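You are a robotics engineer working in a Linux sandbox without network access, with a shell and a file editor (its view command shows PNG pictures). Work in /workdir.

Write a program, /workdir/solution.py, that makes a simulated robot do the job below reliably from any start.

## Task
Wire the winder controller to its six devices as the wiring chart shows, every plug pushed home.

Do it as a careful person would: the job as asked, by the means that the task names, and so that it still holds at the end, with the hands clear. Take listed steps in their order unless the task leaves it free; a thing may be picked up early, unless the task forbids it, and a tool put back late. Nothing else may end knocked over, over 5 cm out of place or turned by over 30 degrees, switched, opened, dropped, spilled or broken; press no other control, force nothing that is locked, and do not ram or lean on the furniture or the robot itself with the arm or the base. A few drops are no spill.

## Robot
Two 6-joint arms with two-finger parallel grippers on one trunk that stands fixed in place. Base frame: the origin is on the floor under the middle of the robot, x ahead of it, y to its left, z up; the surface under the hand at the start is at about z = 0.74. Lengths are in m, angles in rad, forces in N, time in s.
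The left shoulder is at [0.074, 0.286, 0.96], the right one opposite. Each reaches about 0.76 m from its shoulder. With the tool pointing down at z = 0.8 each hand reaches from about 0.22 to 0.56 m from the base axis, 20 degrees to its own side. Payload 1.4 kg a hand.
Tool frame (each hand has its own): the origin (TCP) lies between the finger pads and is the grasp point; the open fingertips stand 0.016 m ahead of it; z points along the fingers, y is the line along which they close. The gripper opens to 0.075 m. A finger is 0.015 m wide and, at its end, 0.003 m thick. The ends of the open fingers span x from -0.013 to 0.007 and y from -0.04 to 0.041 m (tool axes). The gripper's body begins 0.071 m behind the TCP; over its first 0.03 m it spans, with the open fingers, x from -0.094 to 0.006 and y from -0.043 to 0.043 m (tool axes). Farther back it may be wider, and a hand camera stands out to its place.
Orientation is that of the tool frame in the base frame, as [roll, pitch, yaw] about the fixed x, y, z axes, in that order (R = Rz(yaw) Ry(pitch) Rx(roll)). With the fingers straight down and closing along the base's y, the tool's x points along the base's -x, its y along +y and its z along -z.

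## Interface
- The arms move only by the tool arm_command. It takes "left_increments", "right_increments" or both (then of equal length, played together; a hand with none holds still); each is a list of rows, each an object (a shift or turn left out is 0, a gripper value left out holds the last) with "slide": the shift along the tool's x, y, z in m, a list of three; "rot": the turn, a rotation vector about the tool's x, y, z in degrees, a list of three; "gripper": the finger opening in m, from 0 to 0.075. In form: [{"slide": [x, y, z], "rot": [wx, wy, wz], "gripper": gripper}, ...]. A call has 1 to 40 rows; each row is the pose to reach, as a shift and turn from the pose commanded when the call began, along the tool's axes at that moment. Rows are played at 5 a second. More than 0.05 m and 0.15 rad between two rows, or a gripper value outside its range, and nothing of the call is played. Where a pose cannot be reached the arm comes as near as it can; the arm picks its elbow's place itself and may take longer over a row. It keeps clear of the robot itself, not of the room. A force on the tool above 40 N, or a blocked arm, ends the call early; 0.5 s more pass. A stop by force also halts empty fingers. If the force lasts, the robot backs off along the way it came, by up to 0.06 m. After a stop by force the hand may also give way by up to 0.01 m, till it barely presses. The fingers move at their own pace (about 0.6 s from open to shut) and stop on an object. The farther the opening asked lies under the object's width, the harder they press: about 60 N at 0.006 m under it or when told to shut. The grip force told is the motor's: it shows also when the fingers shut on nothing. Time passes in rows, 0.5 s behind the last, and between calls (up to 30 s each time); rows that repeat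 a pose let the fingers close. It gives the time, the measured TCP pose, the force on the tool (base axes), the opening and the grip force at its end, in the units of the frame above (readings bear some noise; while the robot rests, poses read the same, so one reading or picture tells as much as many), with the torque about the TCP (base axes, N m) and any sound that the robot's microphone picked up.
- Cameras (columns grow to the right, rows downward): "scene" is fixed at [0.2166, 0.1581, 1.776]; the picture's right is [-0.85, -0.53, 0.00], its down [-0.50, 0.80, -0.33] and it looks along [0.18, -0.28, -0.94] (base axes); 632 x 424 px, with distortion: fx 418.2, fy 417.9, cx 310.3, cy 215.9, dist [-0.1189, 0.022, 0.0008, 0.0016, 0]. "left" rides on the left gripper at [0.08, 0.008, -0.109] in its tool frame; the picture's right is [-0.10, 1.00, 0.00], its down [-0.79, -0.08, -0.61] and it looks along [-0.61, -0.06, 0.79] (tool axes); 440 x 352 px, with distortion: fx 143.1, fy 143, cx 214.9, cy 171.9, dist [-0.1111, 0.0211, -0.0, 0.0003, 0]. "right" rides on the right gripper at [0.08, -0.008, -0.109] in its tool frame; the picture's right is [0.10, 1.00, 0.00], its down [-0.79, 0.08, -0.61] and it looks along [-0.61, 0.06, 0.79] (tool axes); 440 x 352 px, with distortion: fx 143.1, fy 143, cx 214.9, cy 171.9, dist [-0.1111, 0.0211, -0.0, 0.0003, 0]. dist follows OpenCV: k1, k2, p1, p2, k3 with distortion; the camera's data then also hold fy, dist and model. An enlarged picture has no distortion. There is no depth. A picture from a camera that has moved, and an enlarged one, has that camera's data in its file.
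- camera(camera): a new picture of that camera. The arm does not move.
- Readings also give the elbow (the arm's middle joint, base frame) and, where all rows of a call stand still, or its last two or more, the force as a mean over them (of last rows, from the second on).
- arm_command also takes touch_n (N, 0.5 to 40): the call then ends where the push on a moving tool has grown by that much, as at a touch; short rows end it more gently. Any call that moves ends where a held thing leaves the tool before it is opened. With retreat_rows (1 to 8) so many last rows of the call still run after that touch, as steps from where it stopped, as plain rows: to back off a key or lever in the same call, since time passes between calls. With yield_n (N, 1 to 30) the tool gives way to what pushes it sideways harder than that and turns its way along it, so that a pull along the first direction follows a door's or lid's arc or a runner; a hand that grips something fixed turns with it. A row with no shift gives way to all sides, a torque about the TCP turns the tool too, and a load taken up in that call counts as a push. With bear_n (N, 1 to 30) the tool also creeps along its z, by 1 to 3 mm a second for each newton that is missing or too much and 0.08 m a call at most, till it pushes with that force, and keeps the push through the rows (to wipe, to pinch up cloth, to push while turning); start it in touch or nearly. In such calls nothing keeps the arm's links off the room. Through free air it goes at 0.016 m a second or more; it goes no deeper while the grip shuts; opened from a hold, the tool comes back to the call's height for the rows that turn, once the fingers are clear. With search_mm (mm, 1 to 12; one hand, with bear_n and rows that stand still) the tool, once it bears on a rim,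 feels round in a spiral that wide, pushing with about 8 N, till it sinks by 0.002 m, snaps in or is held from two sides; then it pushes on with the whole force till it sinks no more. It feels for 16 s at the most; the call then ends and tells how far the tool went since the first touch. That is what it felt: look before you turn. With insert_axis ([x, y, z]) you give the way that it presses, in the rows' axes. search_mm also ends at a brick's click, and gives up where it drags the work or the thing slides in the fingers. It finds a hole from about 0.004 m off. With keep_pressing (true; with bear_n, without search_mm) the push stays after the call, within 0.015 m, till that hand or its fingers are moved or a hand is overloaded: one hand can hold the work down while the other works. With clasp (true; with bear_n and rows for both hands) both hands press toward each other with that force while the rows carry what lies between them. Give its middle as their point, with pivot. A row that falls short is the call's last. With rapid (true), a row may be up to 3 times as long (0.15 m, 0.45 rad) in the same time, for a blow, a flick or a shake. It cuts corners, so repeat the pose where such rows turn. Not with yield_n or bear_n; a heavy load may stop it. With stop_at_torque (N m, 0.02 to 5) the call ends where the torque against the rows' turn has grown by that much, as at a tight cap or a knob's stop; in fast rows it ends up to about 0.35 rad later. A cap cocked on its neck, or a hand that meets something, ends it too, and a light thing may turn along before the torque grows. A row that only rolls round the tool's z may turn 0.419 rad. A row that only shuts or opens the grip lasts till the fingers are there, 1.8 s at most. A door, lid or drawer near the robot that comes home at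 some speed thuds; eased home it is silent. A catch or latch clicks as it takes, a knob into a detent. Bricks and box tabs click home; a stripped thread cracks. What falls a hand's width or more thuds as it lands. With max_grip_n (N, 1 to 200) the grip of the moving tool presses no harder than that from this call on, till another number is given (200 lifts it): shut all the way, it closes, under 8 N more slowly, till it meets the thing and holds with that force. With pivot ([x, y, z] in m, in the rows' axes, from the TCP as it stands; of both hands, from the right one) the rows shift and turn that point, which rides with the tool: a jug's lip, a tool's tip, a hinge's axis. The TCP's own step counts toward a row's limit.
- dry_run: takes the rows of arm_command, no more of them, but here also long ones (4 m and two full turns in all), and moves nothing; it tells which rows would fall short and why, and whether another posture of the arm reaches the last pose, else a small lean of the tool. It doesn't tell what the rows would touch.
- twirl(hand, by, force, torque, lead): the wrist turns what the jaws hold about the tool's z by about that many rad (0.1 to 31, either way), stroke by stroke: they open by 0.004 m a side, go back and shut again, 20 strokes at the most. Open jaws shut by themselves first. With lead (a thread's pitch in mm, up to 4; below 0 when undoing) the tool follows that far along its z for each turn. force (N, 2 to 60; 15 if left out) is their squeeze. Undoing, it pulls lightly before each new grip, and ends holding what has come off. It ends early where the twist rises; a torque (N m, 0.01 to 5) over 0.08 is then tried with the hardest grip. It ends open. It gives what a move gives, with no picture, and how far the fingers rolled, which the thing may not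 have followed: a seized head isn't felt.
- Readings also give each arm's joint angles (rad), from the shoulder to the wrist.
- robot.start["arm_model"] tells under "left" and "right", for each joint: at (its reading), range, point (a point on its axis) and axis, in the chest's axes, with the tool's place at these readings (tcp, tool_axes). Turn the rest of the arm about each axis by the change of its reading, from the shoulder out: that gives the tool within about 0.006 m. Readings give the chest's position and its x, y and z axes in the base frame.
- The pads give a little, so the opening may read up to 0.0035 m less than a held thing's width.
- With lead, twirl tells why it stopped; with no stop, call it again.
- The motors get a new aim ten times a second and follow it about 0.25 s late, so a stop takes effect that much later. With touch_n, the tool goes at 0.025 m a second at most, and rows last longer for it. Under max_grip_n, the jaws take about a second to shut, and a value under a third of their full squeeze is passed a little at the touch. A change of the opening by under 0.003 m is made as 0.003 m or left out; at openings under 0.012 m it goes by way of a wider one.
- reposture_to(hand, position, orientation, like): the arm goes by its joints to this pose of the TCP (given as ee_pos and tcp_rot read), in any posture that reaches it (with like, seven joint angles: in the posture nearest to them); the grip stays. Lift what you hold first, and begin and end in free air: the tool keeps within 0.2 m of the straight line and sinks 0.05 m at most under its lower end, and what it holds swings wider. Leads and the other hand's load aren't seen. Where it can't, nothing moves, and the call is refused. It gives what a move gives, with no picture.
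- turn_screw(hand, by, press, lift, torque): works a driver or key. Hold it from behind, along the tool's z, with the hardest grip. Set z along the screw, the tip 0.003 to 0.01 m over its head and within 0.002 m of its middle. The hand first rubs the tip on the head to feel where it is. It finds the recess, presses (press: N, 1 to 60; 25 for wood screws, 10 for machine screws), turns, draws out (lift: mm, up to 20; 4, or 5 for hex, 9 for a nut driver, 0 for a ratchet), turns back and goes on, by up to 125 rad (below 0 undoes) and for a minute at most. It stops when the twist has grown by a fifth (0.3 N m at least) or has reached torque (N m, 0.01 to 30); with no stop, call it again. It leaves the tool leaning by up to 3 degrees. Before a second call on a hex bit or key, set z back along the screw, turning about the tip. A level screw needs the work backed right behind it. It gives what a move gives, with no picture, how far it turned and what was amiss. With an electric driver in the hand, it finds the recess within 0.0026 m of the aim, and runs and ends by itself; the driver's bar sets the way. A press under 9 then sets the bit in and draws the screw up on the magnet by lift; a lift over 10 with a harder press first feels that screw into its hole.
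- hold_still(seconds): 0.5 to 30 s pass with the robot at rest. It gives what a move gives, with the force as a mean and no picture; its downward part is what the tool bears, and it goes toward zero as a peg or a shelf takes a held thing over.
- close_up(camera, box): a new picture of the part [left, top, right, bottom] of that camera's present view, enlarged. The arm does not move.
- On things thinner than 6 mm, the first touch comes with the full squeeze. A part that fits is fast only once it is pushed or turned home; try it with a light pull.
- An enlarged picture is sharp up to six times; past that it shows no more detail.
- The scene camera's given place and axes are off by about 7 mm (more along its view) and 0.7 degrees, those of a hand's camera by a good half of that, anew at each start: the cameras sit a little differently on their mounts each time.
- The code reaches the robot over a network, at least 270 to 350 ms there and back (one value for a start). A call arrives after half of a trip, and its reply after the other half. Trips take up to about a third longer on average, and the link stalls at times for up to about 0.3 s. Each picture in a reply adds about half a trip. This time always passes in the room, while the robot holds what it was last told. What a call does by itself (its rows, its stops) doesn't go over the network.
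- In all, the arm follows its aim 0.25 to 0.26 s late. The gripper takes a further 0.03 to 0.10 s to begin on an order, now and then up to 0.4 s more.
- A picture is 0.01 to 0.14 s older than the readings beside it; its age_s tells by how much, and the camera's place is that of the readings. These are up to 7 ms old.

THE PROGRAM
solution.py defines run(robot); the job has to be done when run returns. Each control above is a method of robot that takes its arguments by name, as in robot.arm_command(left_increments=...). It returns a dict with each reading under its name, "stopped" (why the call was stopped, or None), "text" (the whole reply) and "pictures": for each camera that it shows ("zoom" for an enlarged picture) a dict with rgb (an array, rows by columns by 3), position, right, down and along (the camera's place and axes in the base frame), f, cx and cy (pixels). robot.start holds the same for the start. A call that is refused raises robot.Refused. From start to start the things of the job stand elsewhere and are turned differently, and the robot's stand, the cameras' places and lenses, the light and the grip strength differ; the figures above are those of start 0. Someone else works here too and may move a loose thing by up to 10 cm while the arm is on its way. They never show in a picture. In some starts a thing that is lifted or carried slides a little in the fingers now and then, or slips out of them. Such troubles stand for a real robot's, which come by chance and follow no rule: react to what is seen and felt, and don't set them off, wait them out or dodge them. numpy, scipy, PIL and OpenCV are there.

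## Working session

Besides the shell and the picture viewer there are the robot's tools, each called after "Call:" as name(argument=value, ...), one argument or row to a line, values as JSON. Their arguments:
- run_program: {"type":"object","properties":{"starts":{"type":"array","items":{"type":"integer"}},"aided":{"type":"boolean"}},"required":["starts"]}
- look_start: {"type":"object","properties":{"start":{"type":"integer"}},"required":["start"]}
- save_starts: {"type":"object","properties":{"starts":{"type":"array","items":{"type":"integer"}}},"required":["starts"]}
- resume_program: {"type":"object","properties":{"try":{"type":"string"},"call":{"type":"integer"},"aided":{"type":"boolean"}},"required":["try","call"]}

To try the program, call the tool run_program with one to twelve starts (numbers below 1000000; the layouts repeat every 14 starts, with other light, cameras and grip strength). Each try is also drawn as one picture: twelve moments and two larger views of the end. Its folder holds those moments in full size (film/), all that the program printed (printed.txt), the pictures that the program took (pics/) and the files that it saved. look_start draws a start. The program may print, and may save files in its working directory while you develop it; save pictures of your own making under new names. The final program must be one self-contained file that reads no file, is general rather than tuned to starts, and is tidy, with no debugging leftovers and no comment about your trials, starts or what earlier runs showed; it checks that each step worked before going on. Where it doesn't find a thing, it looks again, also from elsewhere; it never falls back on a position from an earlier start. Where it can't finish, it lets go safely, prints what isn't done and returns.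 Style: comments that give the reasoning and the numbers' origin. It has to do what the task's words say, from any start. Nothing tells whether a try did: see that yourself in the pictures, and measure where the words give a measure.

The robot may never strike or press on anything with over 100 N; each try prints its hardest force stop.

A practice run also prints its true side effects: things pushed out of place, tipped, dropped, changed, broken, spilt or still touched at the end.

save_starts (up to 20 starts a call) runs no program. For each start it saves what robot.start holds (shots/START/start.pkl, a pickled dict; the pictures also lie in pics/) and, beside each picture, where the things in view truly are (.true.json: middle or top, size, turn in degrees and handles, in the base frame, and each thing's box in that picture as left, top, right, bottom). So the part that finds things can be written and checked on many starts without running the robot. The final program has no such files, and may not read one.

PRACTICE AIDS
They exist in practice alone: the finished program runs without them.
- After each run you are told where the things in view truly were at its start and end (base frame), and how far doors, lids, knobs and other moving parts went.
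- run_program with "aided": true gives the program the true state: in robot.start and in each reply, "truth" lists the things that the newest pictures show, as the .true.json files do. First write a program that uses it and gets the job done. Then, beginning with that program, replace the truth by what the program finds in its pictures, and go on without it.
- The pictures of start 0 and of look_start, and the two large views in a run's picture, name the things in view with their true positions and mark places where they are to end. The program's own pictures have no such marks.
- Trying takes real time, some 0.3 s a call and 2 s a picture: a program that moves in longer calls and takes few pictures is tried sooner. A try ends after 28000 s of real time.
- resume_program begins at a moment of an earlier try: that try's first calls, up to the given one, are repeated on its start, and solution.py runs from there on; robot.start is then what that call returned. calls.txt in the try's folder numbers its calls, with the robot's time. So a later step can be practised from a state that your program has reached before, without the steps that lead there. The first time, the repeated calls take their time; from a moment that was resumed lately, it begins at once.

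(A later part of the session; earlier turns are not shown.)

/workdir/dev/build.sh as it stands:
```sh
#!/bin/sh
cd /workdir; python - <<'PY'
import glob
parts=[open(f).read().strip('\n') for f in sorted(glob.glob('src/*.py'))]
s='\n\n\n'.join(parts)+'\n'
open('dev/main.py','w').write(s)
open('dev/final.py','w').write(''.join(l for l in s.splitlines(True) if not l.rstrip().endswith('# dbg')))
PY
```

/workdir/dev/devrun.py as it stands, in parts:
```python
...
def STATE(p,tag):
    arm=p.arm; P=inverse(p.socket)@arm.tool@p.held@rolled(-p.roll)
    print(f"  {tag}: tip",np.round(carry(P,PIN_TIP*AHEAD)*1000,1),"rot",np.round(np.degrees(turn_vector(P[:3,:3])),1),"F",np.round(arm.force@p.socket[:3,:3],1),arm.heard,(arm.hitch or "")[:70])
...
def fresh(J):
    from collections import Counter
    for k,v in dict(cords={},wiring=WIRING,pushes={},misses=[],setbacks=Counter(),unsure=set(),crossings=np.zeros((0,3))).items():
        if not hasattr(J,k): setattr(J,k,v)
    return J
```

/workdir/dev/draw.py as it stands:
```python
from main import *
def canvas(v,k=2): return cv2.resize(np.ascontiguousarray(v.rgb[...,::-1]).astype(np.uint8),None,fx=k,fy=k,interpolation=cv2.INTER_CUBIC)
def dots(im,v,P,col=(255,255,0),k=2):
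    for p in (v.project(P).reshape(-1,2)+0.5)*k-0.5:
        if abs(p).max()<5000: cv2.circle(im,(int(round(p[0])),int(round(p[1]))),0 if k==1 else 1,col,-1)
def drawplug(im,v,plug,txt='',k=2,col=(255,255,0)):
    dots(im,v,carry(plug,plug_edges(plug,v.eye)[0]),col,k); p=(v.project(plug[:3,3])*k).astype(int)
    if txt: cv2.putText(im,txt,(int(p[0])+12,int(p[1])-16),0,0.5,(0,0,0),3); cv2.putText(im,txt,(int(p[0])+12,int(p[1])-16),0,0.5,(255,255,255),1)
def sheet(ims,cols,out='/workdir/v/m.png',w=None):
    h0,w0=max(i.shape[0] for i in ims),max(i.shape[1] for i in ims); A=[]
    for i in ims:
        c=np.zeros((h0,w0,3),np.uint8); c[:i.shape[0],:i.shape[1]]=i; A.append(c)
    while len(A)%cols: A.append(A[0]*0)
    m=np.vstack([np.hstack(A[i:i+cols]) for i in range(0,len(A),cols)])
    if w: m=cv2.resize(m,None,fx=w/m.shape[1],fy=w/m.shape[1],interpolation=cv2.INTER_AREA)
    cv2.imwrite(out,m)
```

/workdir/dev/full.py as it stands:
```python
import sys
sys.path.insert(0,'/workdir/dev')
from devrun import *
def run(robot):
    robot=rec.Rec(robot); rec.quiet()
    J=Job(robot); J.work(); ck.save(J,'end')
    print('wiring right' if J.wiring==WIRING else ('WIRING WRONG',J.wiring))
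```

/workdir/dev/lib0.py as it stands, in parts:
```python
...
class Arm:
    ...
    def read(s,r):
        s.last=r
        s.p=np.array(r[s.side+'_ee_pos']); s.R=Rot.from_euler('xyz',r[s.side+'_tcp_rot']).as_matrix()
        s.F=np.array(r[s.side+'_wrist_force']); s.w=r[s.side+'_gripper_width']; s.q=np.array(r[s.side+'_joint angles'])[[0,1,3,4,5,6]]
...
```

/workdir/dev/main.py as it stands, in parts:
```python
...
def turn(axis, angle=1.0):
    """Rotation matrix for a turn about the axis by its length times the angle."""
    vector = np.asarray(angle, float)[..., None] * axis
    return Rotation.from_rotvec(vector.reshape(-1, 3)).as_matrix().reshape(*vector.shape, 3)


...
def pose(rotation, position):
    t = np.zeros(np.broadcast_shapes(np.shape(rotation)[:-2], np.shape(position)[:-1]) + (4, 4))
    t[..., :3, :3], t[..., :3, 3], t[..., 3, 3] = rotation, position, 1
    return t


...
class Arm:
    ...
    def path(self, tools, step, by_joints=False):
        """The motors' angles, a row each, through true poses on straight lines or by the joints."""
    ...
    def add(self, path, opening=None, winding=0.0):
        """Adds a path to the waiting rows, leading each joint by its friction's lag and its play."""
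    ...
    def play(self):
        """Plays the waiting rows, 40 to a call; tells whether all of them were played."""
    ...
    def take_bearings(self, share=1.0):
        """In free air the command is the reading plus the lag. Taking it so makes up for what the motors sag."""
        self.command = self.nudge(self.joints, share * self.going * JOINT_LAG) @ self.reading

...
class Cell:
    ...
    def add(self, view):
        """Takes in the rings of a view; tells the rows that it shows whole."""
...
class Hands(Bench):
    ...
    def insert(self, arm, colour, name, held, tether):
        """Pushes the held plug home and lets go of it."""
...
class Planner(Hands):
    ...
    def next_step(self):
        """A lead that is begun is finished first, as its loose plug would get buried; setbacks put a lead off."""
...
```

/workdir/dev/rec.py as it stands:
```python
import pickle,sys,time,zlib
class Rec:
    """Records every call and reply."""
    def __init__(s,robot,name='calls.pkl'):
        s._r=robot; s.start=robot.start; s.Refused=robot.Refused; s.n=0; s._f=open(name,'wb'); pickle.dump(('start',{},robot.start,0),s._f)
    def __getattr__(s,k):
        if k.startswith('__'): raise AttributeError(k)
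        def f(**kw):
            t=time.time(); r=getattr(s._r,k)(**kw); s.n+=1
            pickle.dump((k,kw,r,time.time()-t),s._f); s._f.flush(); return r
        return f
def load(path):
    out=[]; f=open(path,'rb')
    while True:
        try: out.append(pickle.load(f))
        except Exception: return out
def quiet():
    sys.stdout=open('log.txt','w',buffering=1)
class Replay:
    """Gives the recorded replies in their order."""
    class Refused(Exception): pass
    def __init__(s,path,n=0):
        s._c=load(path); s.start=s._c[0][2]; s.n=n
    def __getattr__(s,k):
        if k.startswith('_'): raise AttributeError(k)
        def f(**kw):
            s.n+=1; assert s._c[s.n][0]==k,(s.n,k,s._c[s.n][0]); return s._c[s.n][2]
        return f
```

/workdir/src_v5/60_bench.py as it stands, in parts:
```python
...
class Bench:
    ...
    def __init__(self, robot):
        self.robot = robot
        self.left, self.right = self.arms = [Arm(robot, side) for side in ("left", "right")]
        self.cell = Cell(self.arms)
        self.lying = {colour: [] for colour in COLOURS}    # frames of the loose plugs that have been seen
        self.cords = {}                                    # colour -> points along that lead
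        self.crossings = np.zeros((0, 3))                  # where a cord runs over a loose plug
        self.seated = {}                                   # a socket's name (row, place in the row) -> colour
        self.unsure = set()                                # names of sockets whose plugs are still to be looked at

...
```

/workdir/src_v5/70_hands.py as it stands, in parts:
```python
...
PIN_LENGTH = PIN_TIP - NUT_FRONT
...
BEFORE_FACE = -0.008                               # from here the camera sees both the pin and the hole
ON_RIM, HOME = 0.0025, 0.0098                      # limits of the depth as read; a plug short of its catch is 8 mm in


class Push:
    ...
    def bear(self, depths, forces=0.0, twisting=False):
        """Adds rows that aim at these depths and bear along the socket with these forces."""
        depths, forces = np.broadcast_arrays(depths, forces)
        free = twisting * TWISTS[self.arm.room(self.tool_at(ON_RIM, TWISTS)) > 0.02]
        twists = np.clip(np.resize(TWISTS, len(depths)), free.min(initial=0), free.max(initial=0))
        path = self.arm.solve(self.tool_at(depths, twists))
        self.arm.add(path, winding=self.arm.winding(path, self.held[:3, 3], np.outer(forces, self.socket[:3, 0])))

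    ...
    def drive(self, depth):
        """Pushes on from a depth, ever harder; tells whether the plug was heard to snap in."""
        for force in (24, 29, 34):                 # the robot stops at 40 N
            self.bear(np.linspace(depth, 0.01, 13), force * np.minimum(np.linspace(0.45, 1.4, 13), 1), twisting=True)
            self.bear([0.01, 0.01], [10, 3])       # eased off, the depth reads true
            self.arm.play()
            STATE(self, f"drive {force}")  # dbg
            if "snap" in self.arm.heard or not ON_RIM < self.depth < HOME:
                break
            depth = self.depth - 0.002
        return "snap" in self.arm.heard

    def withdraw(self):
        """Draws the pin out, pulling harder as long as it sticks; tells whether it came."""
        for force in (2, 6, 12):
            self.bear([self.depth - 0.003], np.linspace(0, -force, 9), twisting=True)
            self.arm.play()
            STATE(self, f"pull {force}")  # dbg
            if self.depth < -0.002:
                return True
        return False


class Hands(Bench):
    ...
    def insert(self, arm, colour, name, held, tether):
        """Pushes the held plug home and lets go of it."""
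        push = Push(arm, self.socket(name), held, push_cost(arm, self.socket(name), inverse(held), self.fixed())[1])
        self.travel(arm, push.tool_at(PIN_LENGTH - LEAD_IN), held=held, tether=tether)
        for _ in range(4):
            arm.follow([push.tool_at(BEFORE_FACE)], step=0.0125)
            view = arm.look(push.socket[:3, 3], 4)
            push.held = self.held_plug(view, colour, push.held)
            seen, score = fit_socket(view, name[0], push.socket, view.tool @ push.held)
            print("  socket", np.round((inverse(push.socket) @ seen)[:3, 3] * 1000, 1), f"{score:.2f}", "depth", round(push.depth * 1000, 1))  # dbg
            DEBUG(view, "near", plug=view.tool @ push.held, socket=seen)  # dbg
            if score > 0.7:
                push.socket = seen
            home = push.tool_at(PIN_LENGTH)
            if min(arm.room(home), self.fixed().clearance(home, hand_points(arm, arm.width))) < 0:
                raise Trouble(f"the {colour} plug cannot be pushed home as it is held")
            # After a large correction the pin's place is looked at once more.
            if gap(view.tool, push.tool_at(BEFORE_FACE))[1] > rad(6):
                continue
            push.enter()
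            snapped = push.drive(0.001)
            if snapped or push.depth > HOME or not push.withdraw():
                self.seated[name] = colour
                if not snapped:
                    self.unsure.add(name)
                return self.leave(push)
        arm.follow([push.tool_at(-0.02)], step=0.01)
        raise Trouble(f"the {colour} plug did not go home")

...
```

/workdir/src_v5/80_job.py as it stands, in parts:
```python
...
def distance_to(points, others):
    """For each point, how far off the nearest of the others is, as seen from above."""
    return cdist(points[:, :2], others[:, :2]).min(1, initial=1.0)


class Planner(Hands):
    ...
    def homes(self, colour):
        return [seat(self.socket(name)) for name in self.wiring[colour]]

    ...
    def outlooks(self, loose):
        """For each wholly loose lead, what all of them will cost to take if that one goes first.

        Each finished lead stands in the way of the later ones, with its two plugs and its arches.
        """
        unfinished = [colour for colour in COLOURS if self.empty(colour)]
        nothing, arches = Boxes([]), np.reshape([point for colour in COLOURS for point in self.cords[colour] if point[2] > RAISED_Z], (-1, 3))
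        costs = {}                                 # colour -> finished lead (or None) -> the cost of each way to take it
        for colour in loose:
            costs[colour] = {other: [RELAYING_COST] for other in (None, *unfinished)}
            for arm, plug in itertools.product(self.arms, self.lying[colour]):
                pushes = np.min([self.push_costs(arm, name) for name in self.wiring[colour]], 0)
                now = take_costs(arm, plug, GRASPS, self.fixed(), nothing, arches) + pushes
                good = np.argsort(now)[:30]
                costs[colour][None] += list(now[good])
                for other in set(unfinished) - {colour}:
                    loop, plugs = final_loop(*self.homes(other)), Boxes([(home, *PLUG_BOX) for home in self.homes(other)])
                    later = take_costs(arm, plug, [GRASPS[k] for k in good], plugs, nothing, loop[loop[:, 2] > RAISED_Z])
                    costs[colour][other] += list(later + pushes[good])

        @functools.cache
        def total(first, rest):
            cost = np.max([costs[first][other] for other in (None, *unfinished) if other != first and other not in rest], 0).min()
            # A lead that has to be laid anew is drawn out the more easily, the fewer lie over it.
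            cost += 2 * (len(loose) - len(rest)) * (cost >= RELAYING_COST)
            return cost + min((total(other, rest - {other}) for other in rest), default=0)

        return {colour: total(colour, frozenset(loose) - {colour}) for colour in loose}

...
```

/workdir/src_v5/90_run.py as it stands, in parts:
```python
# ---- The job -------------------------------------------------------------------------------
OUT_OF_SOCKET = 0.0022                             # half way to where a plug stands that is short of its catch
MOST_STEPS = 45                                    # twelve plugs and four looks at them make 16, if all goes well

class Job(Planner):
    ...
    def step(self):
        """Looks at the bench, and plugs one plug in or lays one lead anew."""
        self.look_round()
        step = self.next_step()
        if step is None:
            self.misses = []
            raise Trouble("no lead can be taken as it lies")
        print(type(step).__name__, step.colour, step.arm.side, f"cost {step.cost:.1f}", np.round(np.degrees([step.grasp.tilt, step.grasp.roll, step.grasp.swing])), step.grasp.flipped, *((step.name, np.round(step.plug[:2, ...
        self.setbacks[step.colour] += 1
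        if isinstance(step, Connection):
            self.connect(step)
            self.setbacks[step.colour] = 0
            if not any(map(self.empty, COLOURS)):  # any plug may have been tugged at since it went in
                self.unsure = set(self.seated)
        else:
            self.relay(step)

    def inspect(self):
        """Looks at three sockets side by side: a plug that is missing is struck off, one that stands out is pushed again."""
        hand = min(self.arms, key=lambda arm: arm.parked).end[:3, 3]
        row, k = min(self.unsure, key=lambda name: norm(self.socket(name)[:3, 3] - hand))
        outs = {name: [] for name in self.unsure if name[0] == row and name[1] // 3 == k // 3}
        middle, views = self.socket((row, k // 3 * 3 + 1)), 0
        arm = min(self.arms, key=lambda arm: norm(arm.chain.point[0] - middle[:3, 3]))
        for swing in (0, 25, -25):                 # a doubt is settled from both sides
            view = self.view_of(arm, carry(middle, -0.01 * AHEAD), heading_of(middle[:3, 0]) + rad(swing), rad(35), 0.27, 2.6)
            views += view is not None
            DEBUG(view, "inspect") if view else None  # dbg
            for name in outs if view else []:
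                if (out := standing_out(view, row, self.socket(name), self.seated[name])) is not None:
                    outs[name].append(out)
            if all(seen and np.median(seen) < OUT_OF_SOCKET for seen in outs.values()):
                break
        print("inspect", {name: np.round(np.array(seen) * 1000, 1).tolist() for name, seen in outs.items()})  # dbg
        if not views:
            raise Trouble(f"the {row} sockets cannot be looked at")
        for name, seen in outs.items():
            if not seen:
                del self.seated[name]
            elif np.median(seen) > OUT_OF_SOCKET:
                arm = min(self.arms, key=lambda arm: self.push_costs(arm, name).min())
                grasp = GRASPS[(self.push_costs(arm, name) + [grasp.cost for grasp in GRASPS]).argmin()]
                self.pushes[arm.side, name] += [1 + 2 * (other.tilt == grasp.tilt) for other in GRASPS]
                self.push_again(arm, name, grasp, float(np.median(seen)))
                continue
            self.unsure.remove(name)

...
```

```bash
cd /workdir && python3 dev/showv.py runs/023_start18/views.pkl 2 38,39,40,41,42; python3 - <<'EOF'
import sys; sys.path.insert(0,'/workdir/dev')
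from devrun import *
C=rec.load('/workdir/runs/023_start18/calls.pkl')
r0=C[197][2]; T0=pose(Rotation.from_euler('xyz',r0['left_tcp_rot']).as_matrix(),r0['left_ee_pos'])
for i,row in enumerate(C[198][1]['left_increments'][:30]):
    T=T0@pose(turn(np.radians(row['rot'])),row['slide']); print(i+1,np.round(T[:3,3],3),np.round(T[:3,2],2))
EOF
```

```text
1 [0.579 0.18  0.779] [ 0.23  0.63 -0.74]
2 [0.579 0.18  0.793] [ 0.23  0.63 -0.74]
3 [0.579 0.18  0.806] [ 0.23  0.63 -0.74]
4 [0.586 0.18  0.828] [ 0.28  0.57 -0.78]
5 [0.593 0.174 0.856] [ 0.34  0.5  -0.8 ]
6 [0.598 0.169 0.886] [ 0.4   0.44 -0.81]
7 [0.602 0.165 0.917] [ 0.46  0.37 -0.8 ]
8 [0.604 0.162 0.948] [ 0.53  0.3  -0.79]
9 [0.605 0.16  0.981] [ 0.6   0.24 -0.76]
10 [0.604 0.16  1.014] [ 0.67  0.17 -0.72]
11 [0.601 0.16  1.048] [ 0.73  0.11 -0.68]
12 [0.597 0.162 1.082] [ 0.79  0.05 -0.61]
13 [0.59  0.165 1.116] [ 0.84 -0.01 -0.54]
14 [0.586 0.166 1.134] [ 0.86 -0.04 -0.51]
15 [0.582 0.168 1.151] [ 0.88 -0.07 -0.47]
16 [0.576 0.17  1.168] [ 0.9  -0.09 -0.42]
17 [0.571 0.172 1.185] [ 0.92 -0.12 -0.38]
18 [0.565 0.174 1.203] [ 0.93 -0.15 -0.33]
19 [0.558 0.176 1.22 ] [ 0.94 -0.17 -0.29]
20 [0.551 0.179 1.237] [ 0.95 -0.2  -0.24]
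21 [0.543 0.181 1.254] [ 0.96 -0.22 -0.19]
22 [0.523 0.161 1.253] [ 0.94 -0.28 -0.19]
23 [0.504 0.146 1.252] [ 0.93 -0.32 -0.2 ]
24 [0.484 0.133 1.249] [ 0.91 -0.37 -0.21]
25 [0.464 0.119 1.248] [ 0.89 -0.41 -0.21]
26 [0.445 0.104 1.247] [ 0.87 -0.45 -0.22]
27 [0.427 0.091 1.247] [ 0.85 -0.49 -0.22]
28 [0.409 0.078 1.246] [ 0.83 -0.52 -0.22]
29 [0.39  0.064 1.246] [ 0.8  -0.56 -0.22]
30 [0.372 0.05  1.246] [ 0.77 -0.6  -0.22]
```

View /workdir/v/m.png

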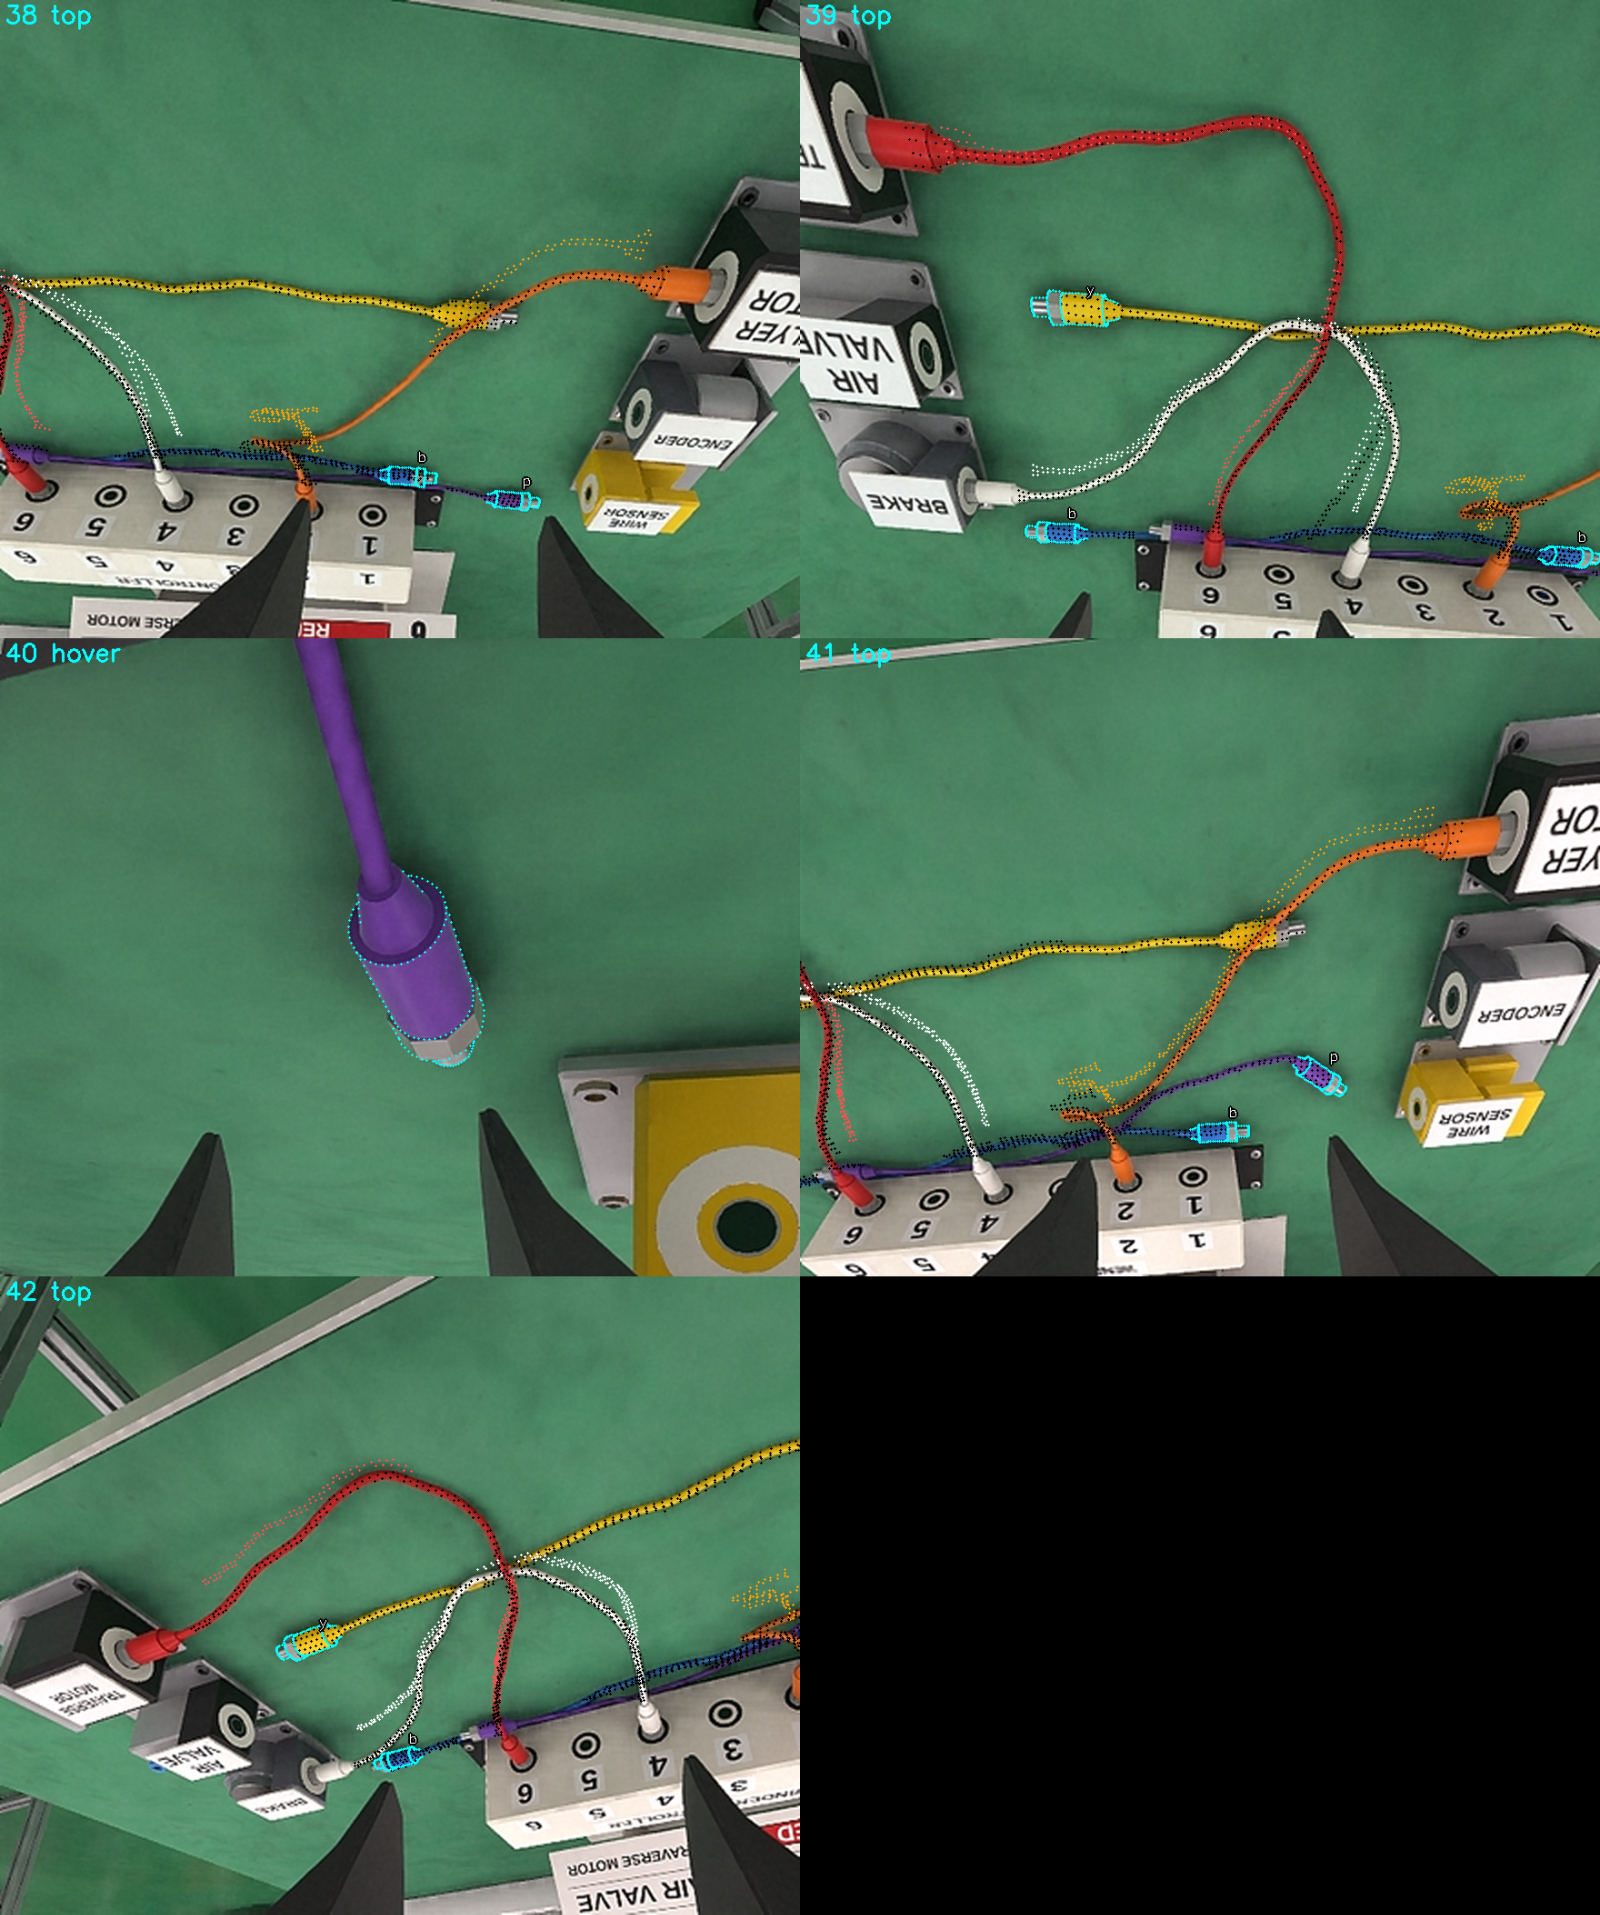

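```bash
cd /workdir && python3 - <<'EOF'
def sub(p,a,b):
    s=open(p).read(); assert s.count(a)==1,(p,a,s.count(a)); open(p,'w').write(s.replace(a,b))
p='src/70_hands.py'
sub(p,'''ON_RIM, HOME = 0.0025, 0.0098                      # limits of the depth as read; a plug short of its catch is 8 mm in
''','''# Limits of the depth as read: a canted pin wedges at 4 to 6 mm, and one that is short of its catch is 8 mm in.
ON_RIM, WEDGED, HOME = 0.0025, 0.007, 0.0098
# How far a plug may seem to stand out: half way to one short of its catch, or less if it was not heard to snap in.
MOST_OUT, MOST_OUT_UNHEARD = 0.002, 0.001
''')
sub(p,'''        for force in (24, 29, 34):                 # the robot stops at 40 N
            self.bear(np.linspace(depth, 0.01, 13), force * np.minimum(np.linspace(0.45, 1.4, 13), 1), twisting=True)
            self.bear([0.01, 0.01], [10, 3])       # eased off, the depth reads true
            self.arm.play()
            STATE(self, f"drive {force}")  # dbg
            if "snap" in self.arm.heard or not ON_RIM < self.depth < HOME:
                break
''','''        for force, least in ((24, ON_RIM), (29, WEDGED), (33, HOME)):      # the robot stops at 40 N
            end = np.clip(depth + 0.002, 0.01, PIN_LENGTH)
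            self.bear(np.linspace(depth, end, 13), force * np.minimum(np.linspace(0.45, 1.4, 13), 1), twisting=True)
            self.bear([end, end], [10, 3])         # eased off, the depth reads true
            self.arm.play()
            STATE(self, f"drive {force}")  # dbg
            if "snap" in self.arm.heard or self.depth < least:
                break
''')
sub(p,'''            if self.depth < -0.002:
                return True''','''            if self.depth < -0.002:
                self.arm.take_bearings()
                return True''')
sub(p,'''                    self.unsure.add(name)''','''                    self.unsure[name] = MOST_OUT_UNHEARD''')
sub('src/60_bench.py','''        self.unsure = set()                                # names of sockets whose plugs are still to be looked at''','''        self.unsure = {}                                   # of those, the ones to be looked at -> how far out is too far''')
p='src/90_run.py'
sub(p,'''OUT_OF_SOCKET = 0.0022                             # half way to where a plug stands that is short of its catch
''','')
sub(p,'self.unsure = set(self.seated)','self.unsure = dict.fromkeys(self.seated, MOST_OUT) | self.unsure')
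sub(p,'if all(seen and np.median(seen) < OUT_OF_SOCKET for seen in outs.values()):','if all(seen and np.median(seen) < self.unsure[name] - 0.0005 for name, seen in outs.items()):')
sub(p,'''            elif np.median(seen) > OUT_OF_SOCKET:
''','''            elif np.median(seen) > self.unsure[name]:
                self.unsure[name] = MOST_OUT
''')
sub(p,'self.unsure.remove(name)','del self.unsure[name]')
p='src/80_job.py'
sub(p,'''                    costs[colour][other] += list(later + pushes[good])
''','''                    costs[colour][other] += list(later + pushes[good])
            # A lead that runs under a seated plug has to be dragged out along the wall, where it may snag.
            for other in set(unfinished) - {colour}:
                under = distance_to(np.array(self.homes(other))[:, :3, 3], self.cords[colour]).min() < 0.03
                costs[colour][other] = np.add(costs[colour][other], 5 * under)
''')
sub('dev/devrun.py','unsure=set()','unsure={}')
EOF
sh dev/build.sh && cat dev/t46.py && cp dev/full.py solution.py
```

```text
from devrun import *
import time
for run,cks in (('020_start0',['s0','s7','s11','s12','s14','s16']),('020_start5',['s0','s6','s11','s18'])):
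  for c in cks:
    J=fresh(ck.load(f'/workdir/runs/{run}/{c}.ck',None)); J.misses=[]; J.pushes={}; J.setbacks.clear(); J.search=lambda *a:None
    # the checkpoint's picture of the bench is from before its step: undo that step's seat
    print(run,c,J.seated.values()); t=time.time(); s=J.next_step()
    print('  ->',s and (type(s).__name__,s.colour,round(s.cost,1)),round(time.time()-t,1))
```

```bash
cd /workdir/dev && cat > t46.py <<'EOF'
from devrun import *
import time
for a in sys.argv[1:]:
    run,c=a.split('/')
    J=fresh(ck.load(f'/workdir/runs/{run}/{c}.ck',None)); J.misses=[]; J.search=lambda *a:None
    print(run,c,J.seated.values()); t=time.time(); s=J.next_step()
    print('  ->',s and (type(s).__name__,s.colour,round(s.cost,1)),round(time.time()-t,1))
EOF
python3 t46.py 023_start18/s3 023_start18/s4 023_start15/s2; grep rank ../runs/023_start18/log.txt | head -20
```

```text
023_start18 s3 dict_values(['white', 'white'])
    red rank 5.7 outlook 21.1 0.2 right ('right', 2) [0.287 0.078]
    orange rank 4.7 outlook 19.2 3.8 right ('left', 0) [0.366 0.206]
    yellow rank 9.0 outlook 21.5 11.9 right ('controller', 0) [0.389 0.115]
    blue rank 0.4 outlook 15.5 1.5 right ('right', 1) [ 0.577 -0.391]
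    purple rank 7.1 outlook 19.2 13.4 left ('left', 1) [0.582 0.188]
  -> ('Connection', 'blue', np.float64(1.5)) 1.1
023_start18 s4 dict_values(['white', 'white'])
    red rank 5.7 outlook 21.1 0.2 right ('right', 2) [0.287 0.078]
    orange rank 4.7 outlook 19.2 3.8 right ('left', 0) [0.366 0.206]
    yellow rank 9.0 outlook 21.5 11.9 right ('controller', 0) [0.389 0.115]
    blue rank 0.4 outlook 15.5 1.5 right ('right', 1) [ 0.577 -0.391]
    purple rank 7.1 outlook 19.2 13.4 left ('left', 1) [0.582 0.188]
  -> ('Connection', 'blue', np.float64(1.5)) 1.1
023_start15 s2 dict_values(['white', 'white'])
    red rank 6.8 outlook 17.5 0.9 right ('right', 2) [ 0.264 -0.361]
    orange rank 32.4 outlook 42.6 2.8 right ('left', 0) [0.284 0.186]
    yellow rank 4.2 outlook 13.2 7.7 right ('left', 2) [0.336 0.044]
    blue rank 2.0 outlook 10.9 8.0 right ('right', 1) [ 0.473 -0.25 ]
    purple rank 6.2 outlook 15.6 6.0 right ('left', 1) [ 0.423 -0.033]
  -> ('Connection', 'blue', np.float64(8.0)) 1.3
    red rank 2.4 outlook 16.5 1.2 right ('right', 2) [ 0.353 -0.391]
    orange rank 1.1 outlook 14.4 4.6 right ('left', 0) [0.367 0.203]
    yellow rank 5.0 outlook 16.6 10.9 left ('left', 2) [0.392 0.111]
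    blue rank 2.9 outlook 16.8 2.3 right ('right', 1) [ 0.578 -0.395]
    purple rank 3.1 outlook 14.4 12.3 left ('left', 1) [0.582 0.187]
    white rank 0.4 outlook 14.4 1.6 right ('right', 0) [ 0.453 -0.305]
    red rank 1.0 outlook 15.2 1.3 right ('right', 2) [0.288 0.076]
    orange rank 0.9 outlook 14.5 3.8 right ('left', 0) [0.366 0.206]
    yellow rank 5.2 outlook 16.7 11.9 right ('controller', 0) [0.39  0.114]
    blue rank 2.1 outlook 15.9 2.6 right ('right', 1) [ 0.577 -0.391]
    purple rank 3.3 outlook 14.5 13.4 left ('left', 1) [0.582 0.188]
    white rank -15.0 outlook 0.0 1.2 right ('controller', 3) [0.358 0.01 ]
    red rank 0.4 outlook 14.7 0.2 right ('right', 2) [0.289 0.076]
    orange rank 1.0 outlook 14.4 4.1 right ('left', 0) [0.366 0.203]
    yellow rank 5.2 outlook 16.6 11.9 right ('controller', 0) [0.391 0.114]
    blue rank 2.0 outlook 16.1 1.4 right ('right', 1) [ 0.576 -0.391]
    purple rank 3.4 outlook 14.4 13.7 left ('left', 1) [0.583 0.187]
    red rank -15.0 outlook 0.0 0.7 right ('controller', 5) [0.374 0.039]
    orange rank 1.0 outlook 15.2 4.1 right ('left', 0) [0.366 0.203]
    yellow rank 4.7 outlook 17.0 11.4 right ('controller', 0) [0.392 0.114]
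```

Call:
run_program(
  starts=[24,17],
)

```text
start 24: the program ran to its end; ended at 1417 s after 735 calls; force stops 7, the hardest at 41 N; side effects: none; picture: runs/024_start24/film.png
truly, at the start (base frame, m): orange lead middle [0.313, -0.107, 0.743]; orange plug middle [0.313, 0.127, 0.748], turned 0.0 degrees; orange plug middle [0.312, -0.341, 0.748], turned 180.0 degrees; purple lead middle [0.416, -0.151, 0.744]; purple plug middle [0.432, 0.08, 0.748], turned 11.0 degrees; purple plug middle [0.4, -0.382, 0.748], turned -169.0 degrees; yellow lead middle [0.326, -0.182, 0.743]; yellow plug middle [0.321, 0.052, 0.748], turned 1.0 degrees; yellow plug middle [0.33, -0.416, 0.748], turned -179.0 degrees; red lead middle [0.252, -0.093, 0.743]; red plug middle [0.26, 0.141, 0.748], turned -2.0 degrees; red plug middle [0.242, -0.326, 0.748], turned 178.0 degrees; blue lead middle [0.595, 0.0, 0.744]; blue plug middle [0.582, 0.234, 0.749], turned 8.0 degrees; white lead middle [0.408, -0.133, 0.743]; white plug middle [0.372, 0.095, 0.748], turned 0.0 degrees
truly, at the end (base frame, m): orange lead middle [0.326, 0.04, 0.759]; orange plug middle [0.285, 0.224, 0.782], turned 0.0 degrees; orange plug middle [0.504, -0.01, 0.782], turned -90.0 degrees; purple lead middle [0.359, 0.03, 0.762]; purple plug middle [0.375, 0.224, 0.782], turned 0.0 degrees; purple plug middle [0.504, -0.07, 0.782], turned -91.0 degrees; yellow lead middle [0.438, 0.076, 0.764]; yellow plug middle [0.504, 0.05, 0.782], turned -90.0 degrees; yellow plug middle [0.465, 0.223, 0.781], turned -2.0 degrees; red lead middle [0.328, -0.26, 0.76]; red plug middle [0.285, -0.424, 0.782], turned 180.0 degrees; red plug middle [0.504, -0.25, 0.782], turned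 -89.0 degrees; blue lead middle [0.581, -0.011, 0.747]; blue plug middle [0.46, 0.128, 0.754], turned 70.0 degrees; white lead middle [0.409, -0.234, 0.759]; white plug middle [0.465, -0.424, 0.782], turned -180.0 degrees

start 17: the program ran to its end; ended at 1483 s after 776 calls; force stops 0; side effects: none; picture: runs/024_start17/film.png
truly, at the start (base frame, m): orange lead middle [0.321, 0.0, 0.743]; orange plug middle [0.327, 0.234, 0.748], turned -2.0 degrees; orange plug middle [0.314, -0.233, 0.748], turned 178.0 degrees; purple lead middle [0.471, -0.119, 0.744]; purple plug middle [0.43, 0.111, 0.749], turned 19.0 degrees; purple plug middle [0.507, -0.35, 0.748], turned -167.0 degrees; yellow lead middle [0.377, -0.1, 0.743]; yellow plug middle [0.351, 0.132, 0.748], turned 7.0 degrees; yellow plug middle [0.404, -0.333, 0.748], turned -174.0 degrees; red lead middle [0.275, -0.079, 0.743]; red plug middle [0.24, 0.153, 0.748], turned 8.0 degrees; red plug middle [0.309, -0.31, 0.748], turned -172.0 degrees; blue lead middle [0.514, 0.058, 0.743]; blue plug middle [0.537, 0.291, 0.748], turned -8.0 degrees; blue plug middle [0.496, -0.175, 0.748], turned 178.0 degrees; white lead middle [0.453, 0.015, 0.744]
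truly, at the end (base frame, m): orange lead middle [0.324, 0.091, 0.759]; orange plug middle [0.285, 0.274, 0.782], turned 0.0 degrees; orange plug middle [0.504, 0.04, 0.782], turned -90.0 degrees; purple lead middle [0.302, 0.152, 0.775]; purple plug middle [0.375, 0.274, 0.782], turned 0.0 degrees; purple plug middle [0.363, 0.148, 0.754], turned 66.0 degrees; yellow lead middle [0.436, 0.107, 0.768]; yellow plug middle [0.465, 0.274, 0.782], turned 1.0 degrees; yellow plug middle [0.503, 0.099, 0.781], turned -89.0 degrees; red lead middle [0.4, -0.299, 0.762]; red plug middle [0.504, -0.2, 0.782], turned -90.0 degrees; red plug middle [0.285, -0.374, 0.782], turned 180.0 degrees; blue lead middle [0.462, -0.007, 0.776]; blue plug middle [0.399, -0.212, 0.749], turned -6.0 degrees; blue plug middle [0.504, 0.107, 0.754], turned -128.0 degrees; white lead middle [0.412, -0.182, 0.763]
```

```bash
cd /workdir; cat > dev/lg.sh <<'EOF'
#!/bin/sh
grep -v "rank\|checkpoint" /workdir/runs/$1/log.txt | sed 's/    \[view \([0-9]*\) .*/[v\1]/' | tr '\n' '\r' | sed 's/\]\r\[v/ /g; s/\(\[v[0-9 ]*\]\)\r/\1 /g' | tr '\r' '\n' | sed 's/  */ /g' | cut -c1-${2:-200}
EOF
chmod +x dev/lg.sh; dev/lg.sh 024_start24 | awk '!/^ (plug|down|in hand|socket|before|other)/' | head -150
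```

```text
survey: misfit 0.47 {'controller': [0.517, -0.105, -0.007, -0.005], 'right': [0.371, -0.446, -1.586, -0.005], 'left': [0.373, 0.238, 1.57, -0.003]}
[v0] chart ['yellow', 'orange', 'purple', 'white', 'blue', 'red'] [0.68 0.88 0.69 0.72 0.88 0.82] 1.0
[v1 2] Connection white right cost 1.5 [35. 0. 0.] False ('right', 0) [0.374 0.089] 90 spot [ 0.3732 -0.0035 0.7483] t 53.2
 drive 24: tip [12.2 -0.1 -0.3] rot [ 0.1 0.1 -0.5] F [ 0.2 -5.5 -2.5] snap 
[v5 6] Connection white right cost 0.3 [35. 0. 0.] False ('controller', 3) [ 0.392 -0.031] 44 spot None t 98.0
 drive 24: tip [12.4 0.1 0.2] rot [1. 0.4 0.1] F [ 0.8 0.8 -0.6] snap 
[v9 10] Connection red right cost 0.4 [35. 0. 0.] False ('right', 2) [0.261 0.14 ] 87 spot [ 0.3582 -0.0034 0.7483] t 125.9
 drive 24: tip [12.9 0.4 -0.1] rot [-0.1 0.3 -1. ] F [ 0.5 -4.6 0.2] snap 
[v13 14] Connection red right cost 0.2 [35. 0. 0.] False ('controller', 5) [ 0.392 -0.073] 3 spot None t 163.9
 drive 24: tip [9.5 0.3 1.2] rot [-0. 0.2 0. ] F [-3.7 -0.1 1.6] 
 drive 29: tip [12.4 -0. 0.7] rot [ 0.2 0.2 -0. ] F [-4.1 -0.6 1. ] snap 
[v17 18] Connection orange right cost 4.6 [35. 0. 0.] False ('left', 0) [0.313 0.125] 90 spot [ 0.4467 -0.204 0.7483] t 196.6
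 drive 24: tip [12.2 0.4 0.9] rot [ 0.3 -0.7 0.5] F [ 7.7 -5. -0.7] snap 
[v21 22] Connection orange right cost 2.8 [35. 8. 0.] False ('controller', 1) [ 0.47 -0.184] -29 spot None t 236.1
 drive 24: tip [12.2 0.7 -0.2] rot [0.9 0.1 0.1] F [-0.2 -1.3 -1.9] snap 
[v25 26] Connection purple right cost 7.1 [35. 0. 0.] False ('left', 1) [0.431 0.082] 83 spot [ 0.4467 -0.204 0.7483] t 264.0
 drive 24: tip [11. 1.1 0.8] rot [-0.3 0.1 0.5] F [-2. -0.5 0.5] 
 drive 29: tip [12.5 1.5 0.5] rot [ 0.5 -0.4 0.4] F [-6.4 3. -0.2] snap 
[v29 30] Connection purple right cost 3.0 [35. -8. 0.] False ('controller', 2) [ 0.45 -0.085] 25 spot None t 307.3
 drive 24: tip [10.8 0.5 0.4] rot [0.8 0.7 0.1] F [-0.6 -1. -2.3] snap 
[v33 34] Connection yellow right cost 12.5 [35. -8. 0.] False ('left', 2) [ 0.328 -0.418] -88 spot [ 0.2973 -0.123 0.7483] t 334.7
 drive 24: tip [12.1 1.8 -0.4] rot [ 0. -0.4 0.5] F [-10.6 5.5 -2.9] snap 
[v37 38] Connection yellow left cost 7.2 [35. 0. 24.] False ('controller', 0) [ 0.308 -0.126] 180 spot None t 373.8
 drive 24: tip [12.3 0.9 1.1] rot [ 0.3 -0.7 0.7] F [ 4.1 -5.9 -2.5] snap 
[v41 42] Relaying blue left cost 0.1 [29. 0. 0.] True [0.5868 0.23 ] True 0.466 landing [ 0.3556 -0.3634] [-0. -1.] t 437.2
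Trouble: the left hand was stopped on its way: stopped in row 9 (left hand): the force on the tool passed its limit at 40 N (the readings are from after the stop); the commanded pose is now the measur
[v44 45] Relaying blue left cost 0.1 [22. 0. 0.] True [0.5658 0.2256] True 0.466 landing [ 0.3556 -0.3634] [-0. -1.] t 488.0
Trouble: the left hand was stopped on its way: stopped in row 9 (left hand): the force on the tool passed its limit at 40 N (the readings are from after the stop); the commanded pose is now the measur
[v47 48] Relaying blue left cost 0.8 [22. 8. 0.] True [0.551 0.2208] True 0.466 landing [ 0.3556 -0.3634] [-0. -1.] t 539.1
Trouble: the left hand was stopped on its way: stopped in row 8 (left hand): the force on the tool passed its limit at 40 N (the readings are from after the stop); the commanded pose is now the measur
[v50 51] Relaying blue left cost 0.9 [15. 8. 0.] True [0.5422 0.2163] True 0.466 landing [ 0.3556 -0.3634] [-0. -1.] t 590.7
Trouble: the left hand was stopped on its way: stopped in row 9 (left hand): the force on the tool passed its limit at 40 N (the readings are from after the stop); the commanded pose is now the measur
[v53 54] Relaying blue left cost 0.8 [15. -8. 0.] True [0.5376 0.2129] True 0.466 landing [ 0.3556 -0.3634] [-0. -1.] t 641.1
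Trouble: the left hand was stopped on its way: stopped in row 8 (left hand): the force on the tool passed its limit at 41 N (the readings are from after the stop); the commanded pose is now the measur
[v56 57] Relaying blue left cost 0.1 [5. 0. 0.] True [0.5226 0.2134] True 0.466 landing [ 0.3556 -0.3634] [-0. -1.] t 690.9
Trouble: the left hand was stopped on its way: stopped in row 8 (left hand): the force on the tool passed its limit at 40 N (the readings are from after the stop); the commanded pose is now the measur
[v59 60] Relaying blue left cost 0.5 [5. 0. 0.] True [0.5142 0.2083] True 0.466 landing [ 0.3556 -0.3634] [-0. -1.] t 739.9
Trouble: the blue plug is no longer where it was seen
[v62 63] Relaying blue left cost 10.7 [ 5. 15. 0.] True [0.5175 0.2115] True 0.466 landing [ 0.3556 -0.3634] [-0. -1.] t 779.7
Trouble: the blue plug is no longer where it was seen
[v65 66] Relaying blue left cost 17.8 [22. 8. 0.] True [0.5135 0.2089] True 0.466 landing [ 0.3556 -0.3634] [-0. -1.] t 820.3
Trouble: the blue plug is no longer where it was seen
[v68 69] Relaying blue left cost 29.8 [ 15. -15. 12.] True [0.5191 0.2031] True 0.466 landing [ 0.3556 -0.3634] [-0. -1.] t 860.7
Trouble: the left hand was stopped on its way: stopped in row 8 (left hand): the force on the tool passed its limit at 40 N (the readings are from after the stop); the commanded pose is now the measur
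[v71 72] Relaying blue left cost 19.5 [22. 0. 12.] True [0.5096 0.1896] True 0.466 landing [ 0.3556 -0.3634] [-0. -1.] t 909.6
Trouble: the blue plug is no longer where it was seen
[v74 75] Trouble: no lead can be taken as it lies
[v76 77] Trouble: no lead can be taken as it lies
[v78 79] Trouble: no lead can be taken as it lies
[v80 81] Trouble: no lead can be taken as it lies
[v82 83] Trouble: no lead can be taken as it lies
[v84 85] Trouble: no lead can be taken as it lies
[v86 87] Trouble: no lead can be taken as it lies
[v88 89] Trouble: no lead can be taken as it lies
[v90 91] Trouble: no lead can be taken as it lies
[v92 93] Trouble: no lead can be taken as it lies
[v94 95] Trouble: no lead can be taken as it lies
[v96 97] Trouble: no lead can be taken as it lies
[v98 99] Trouble: no lead can be taken as it lies
[v100 101] Trouble: no lead can be taken as it lies
[v102 103] Trouble: no lead can be taken as it lies
[v104 105] Trouble: no lead can be taken as it lies
[v106 107] Trouble: no lead can be taken as it lies
the blue plug is not known to be home in controller socket 5; the blue plug is not known to be home in right socket 2
wiring right
```

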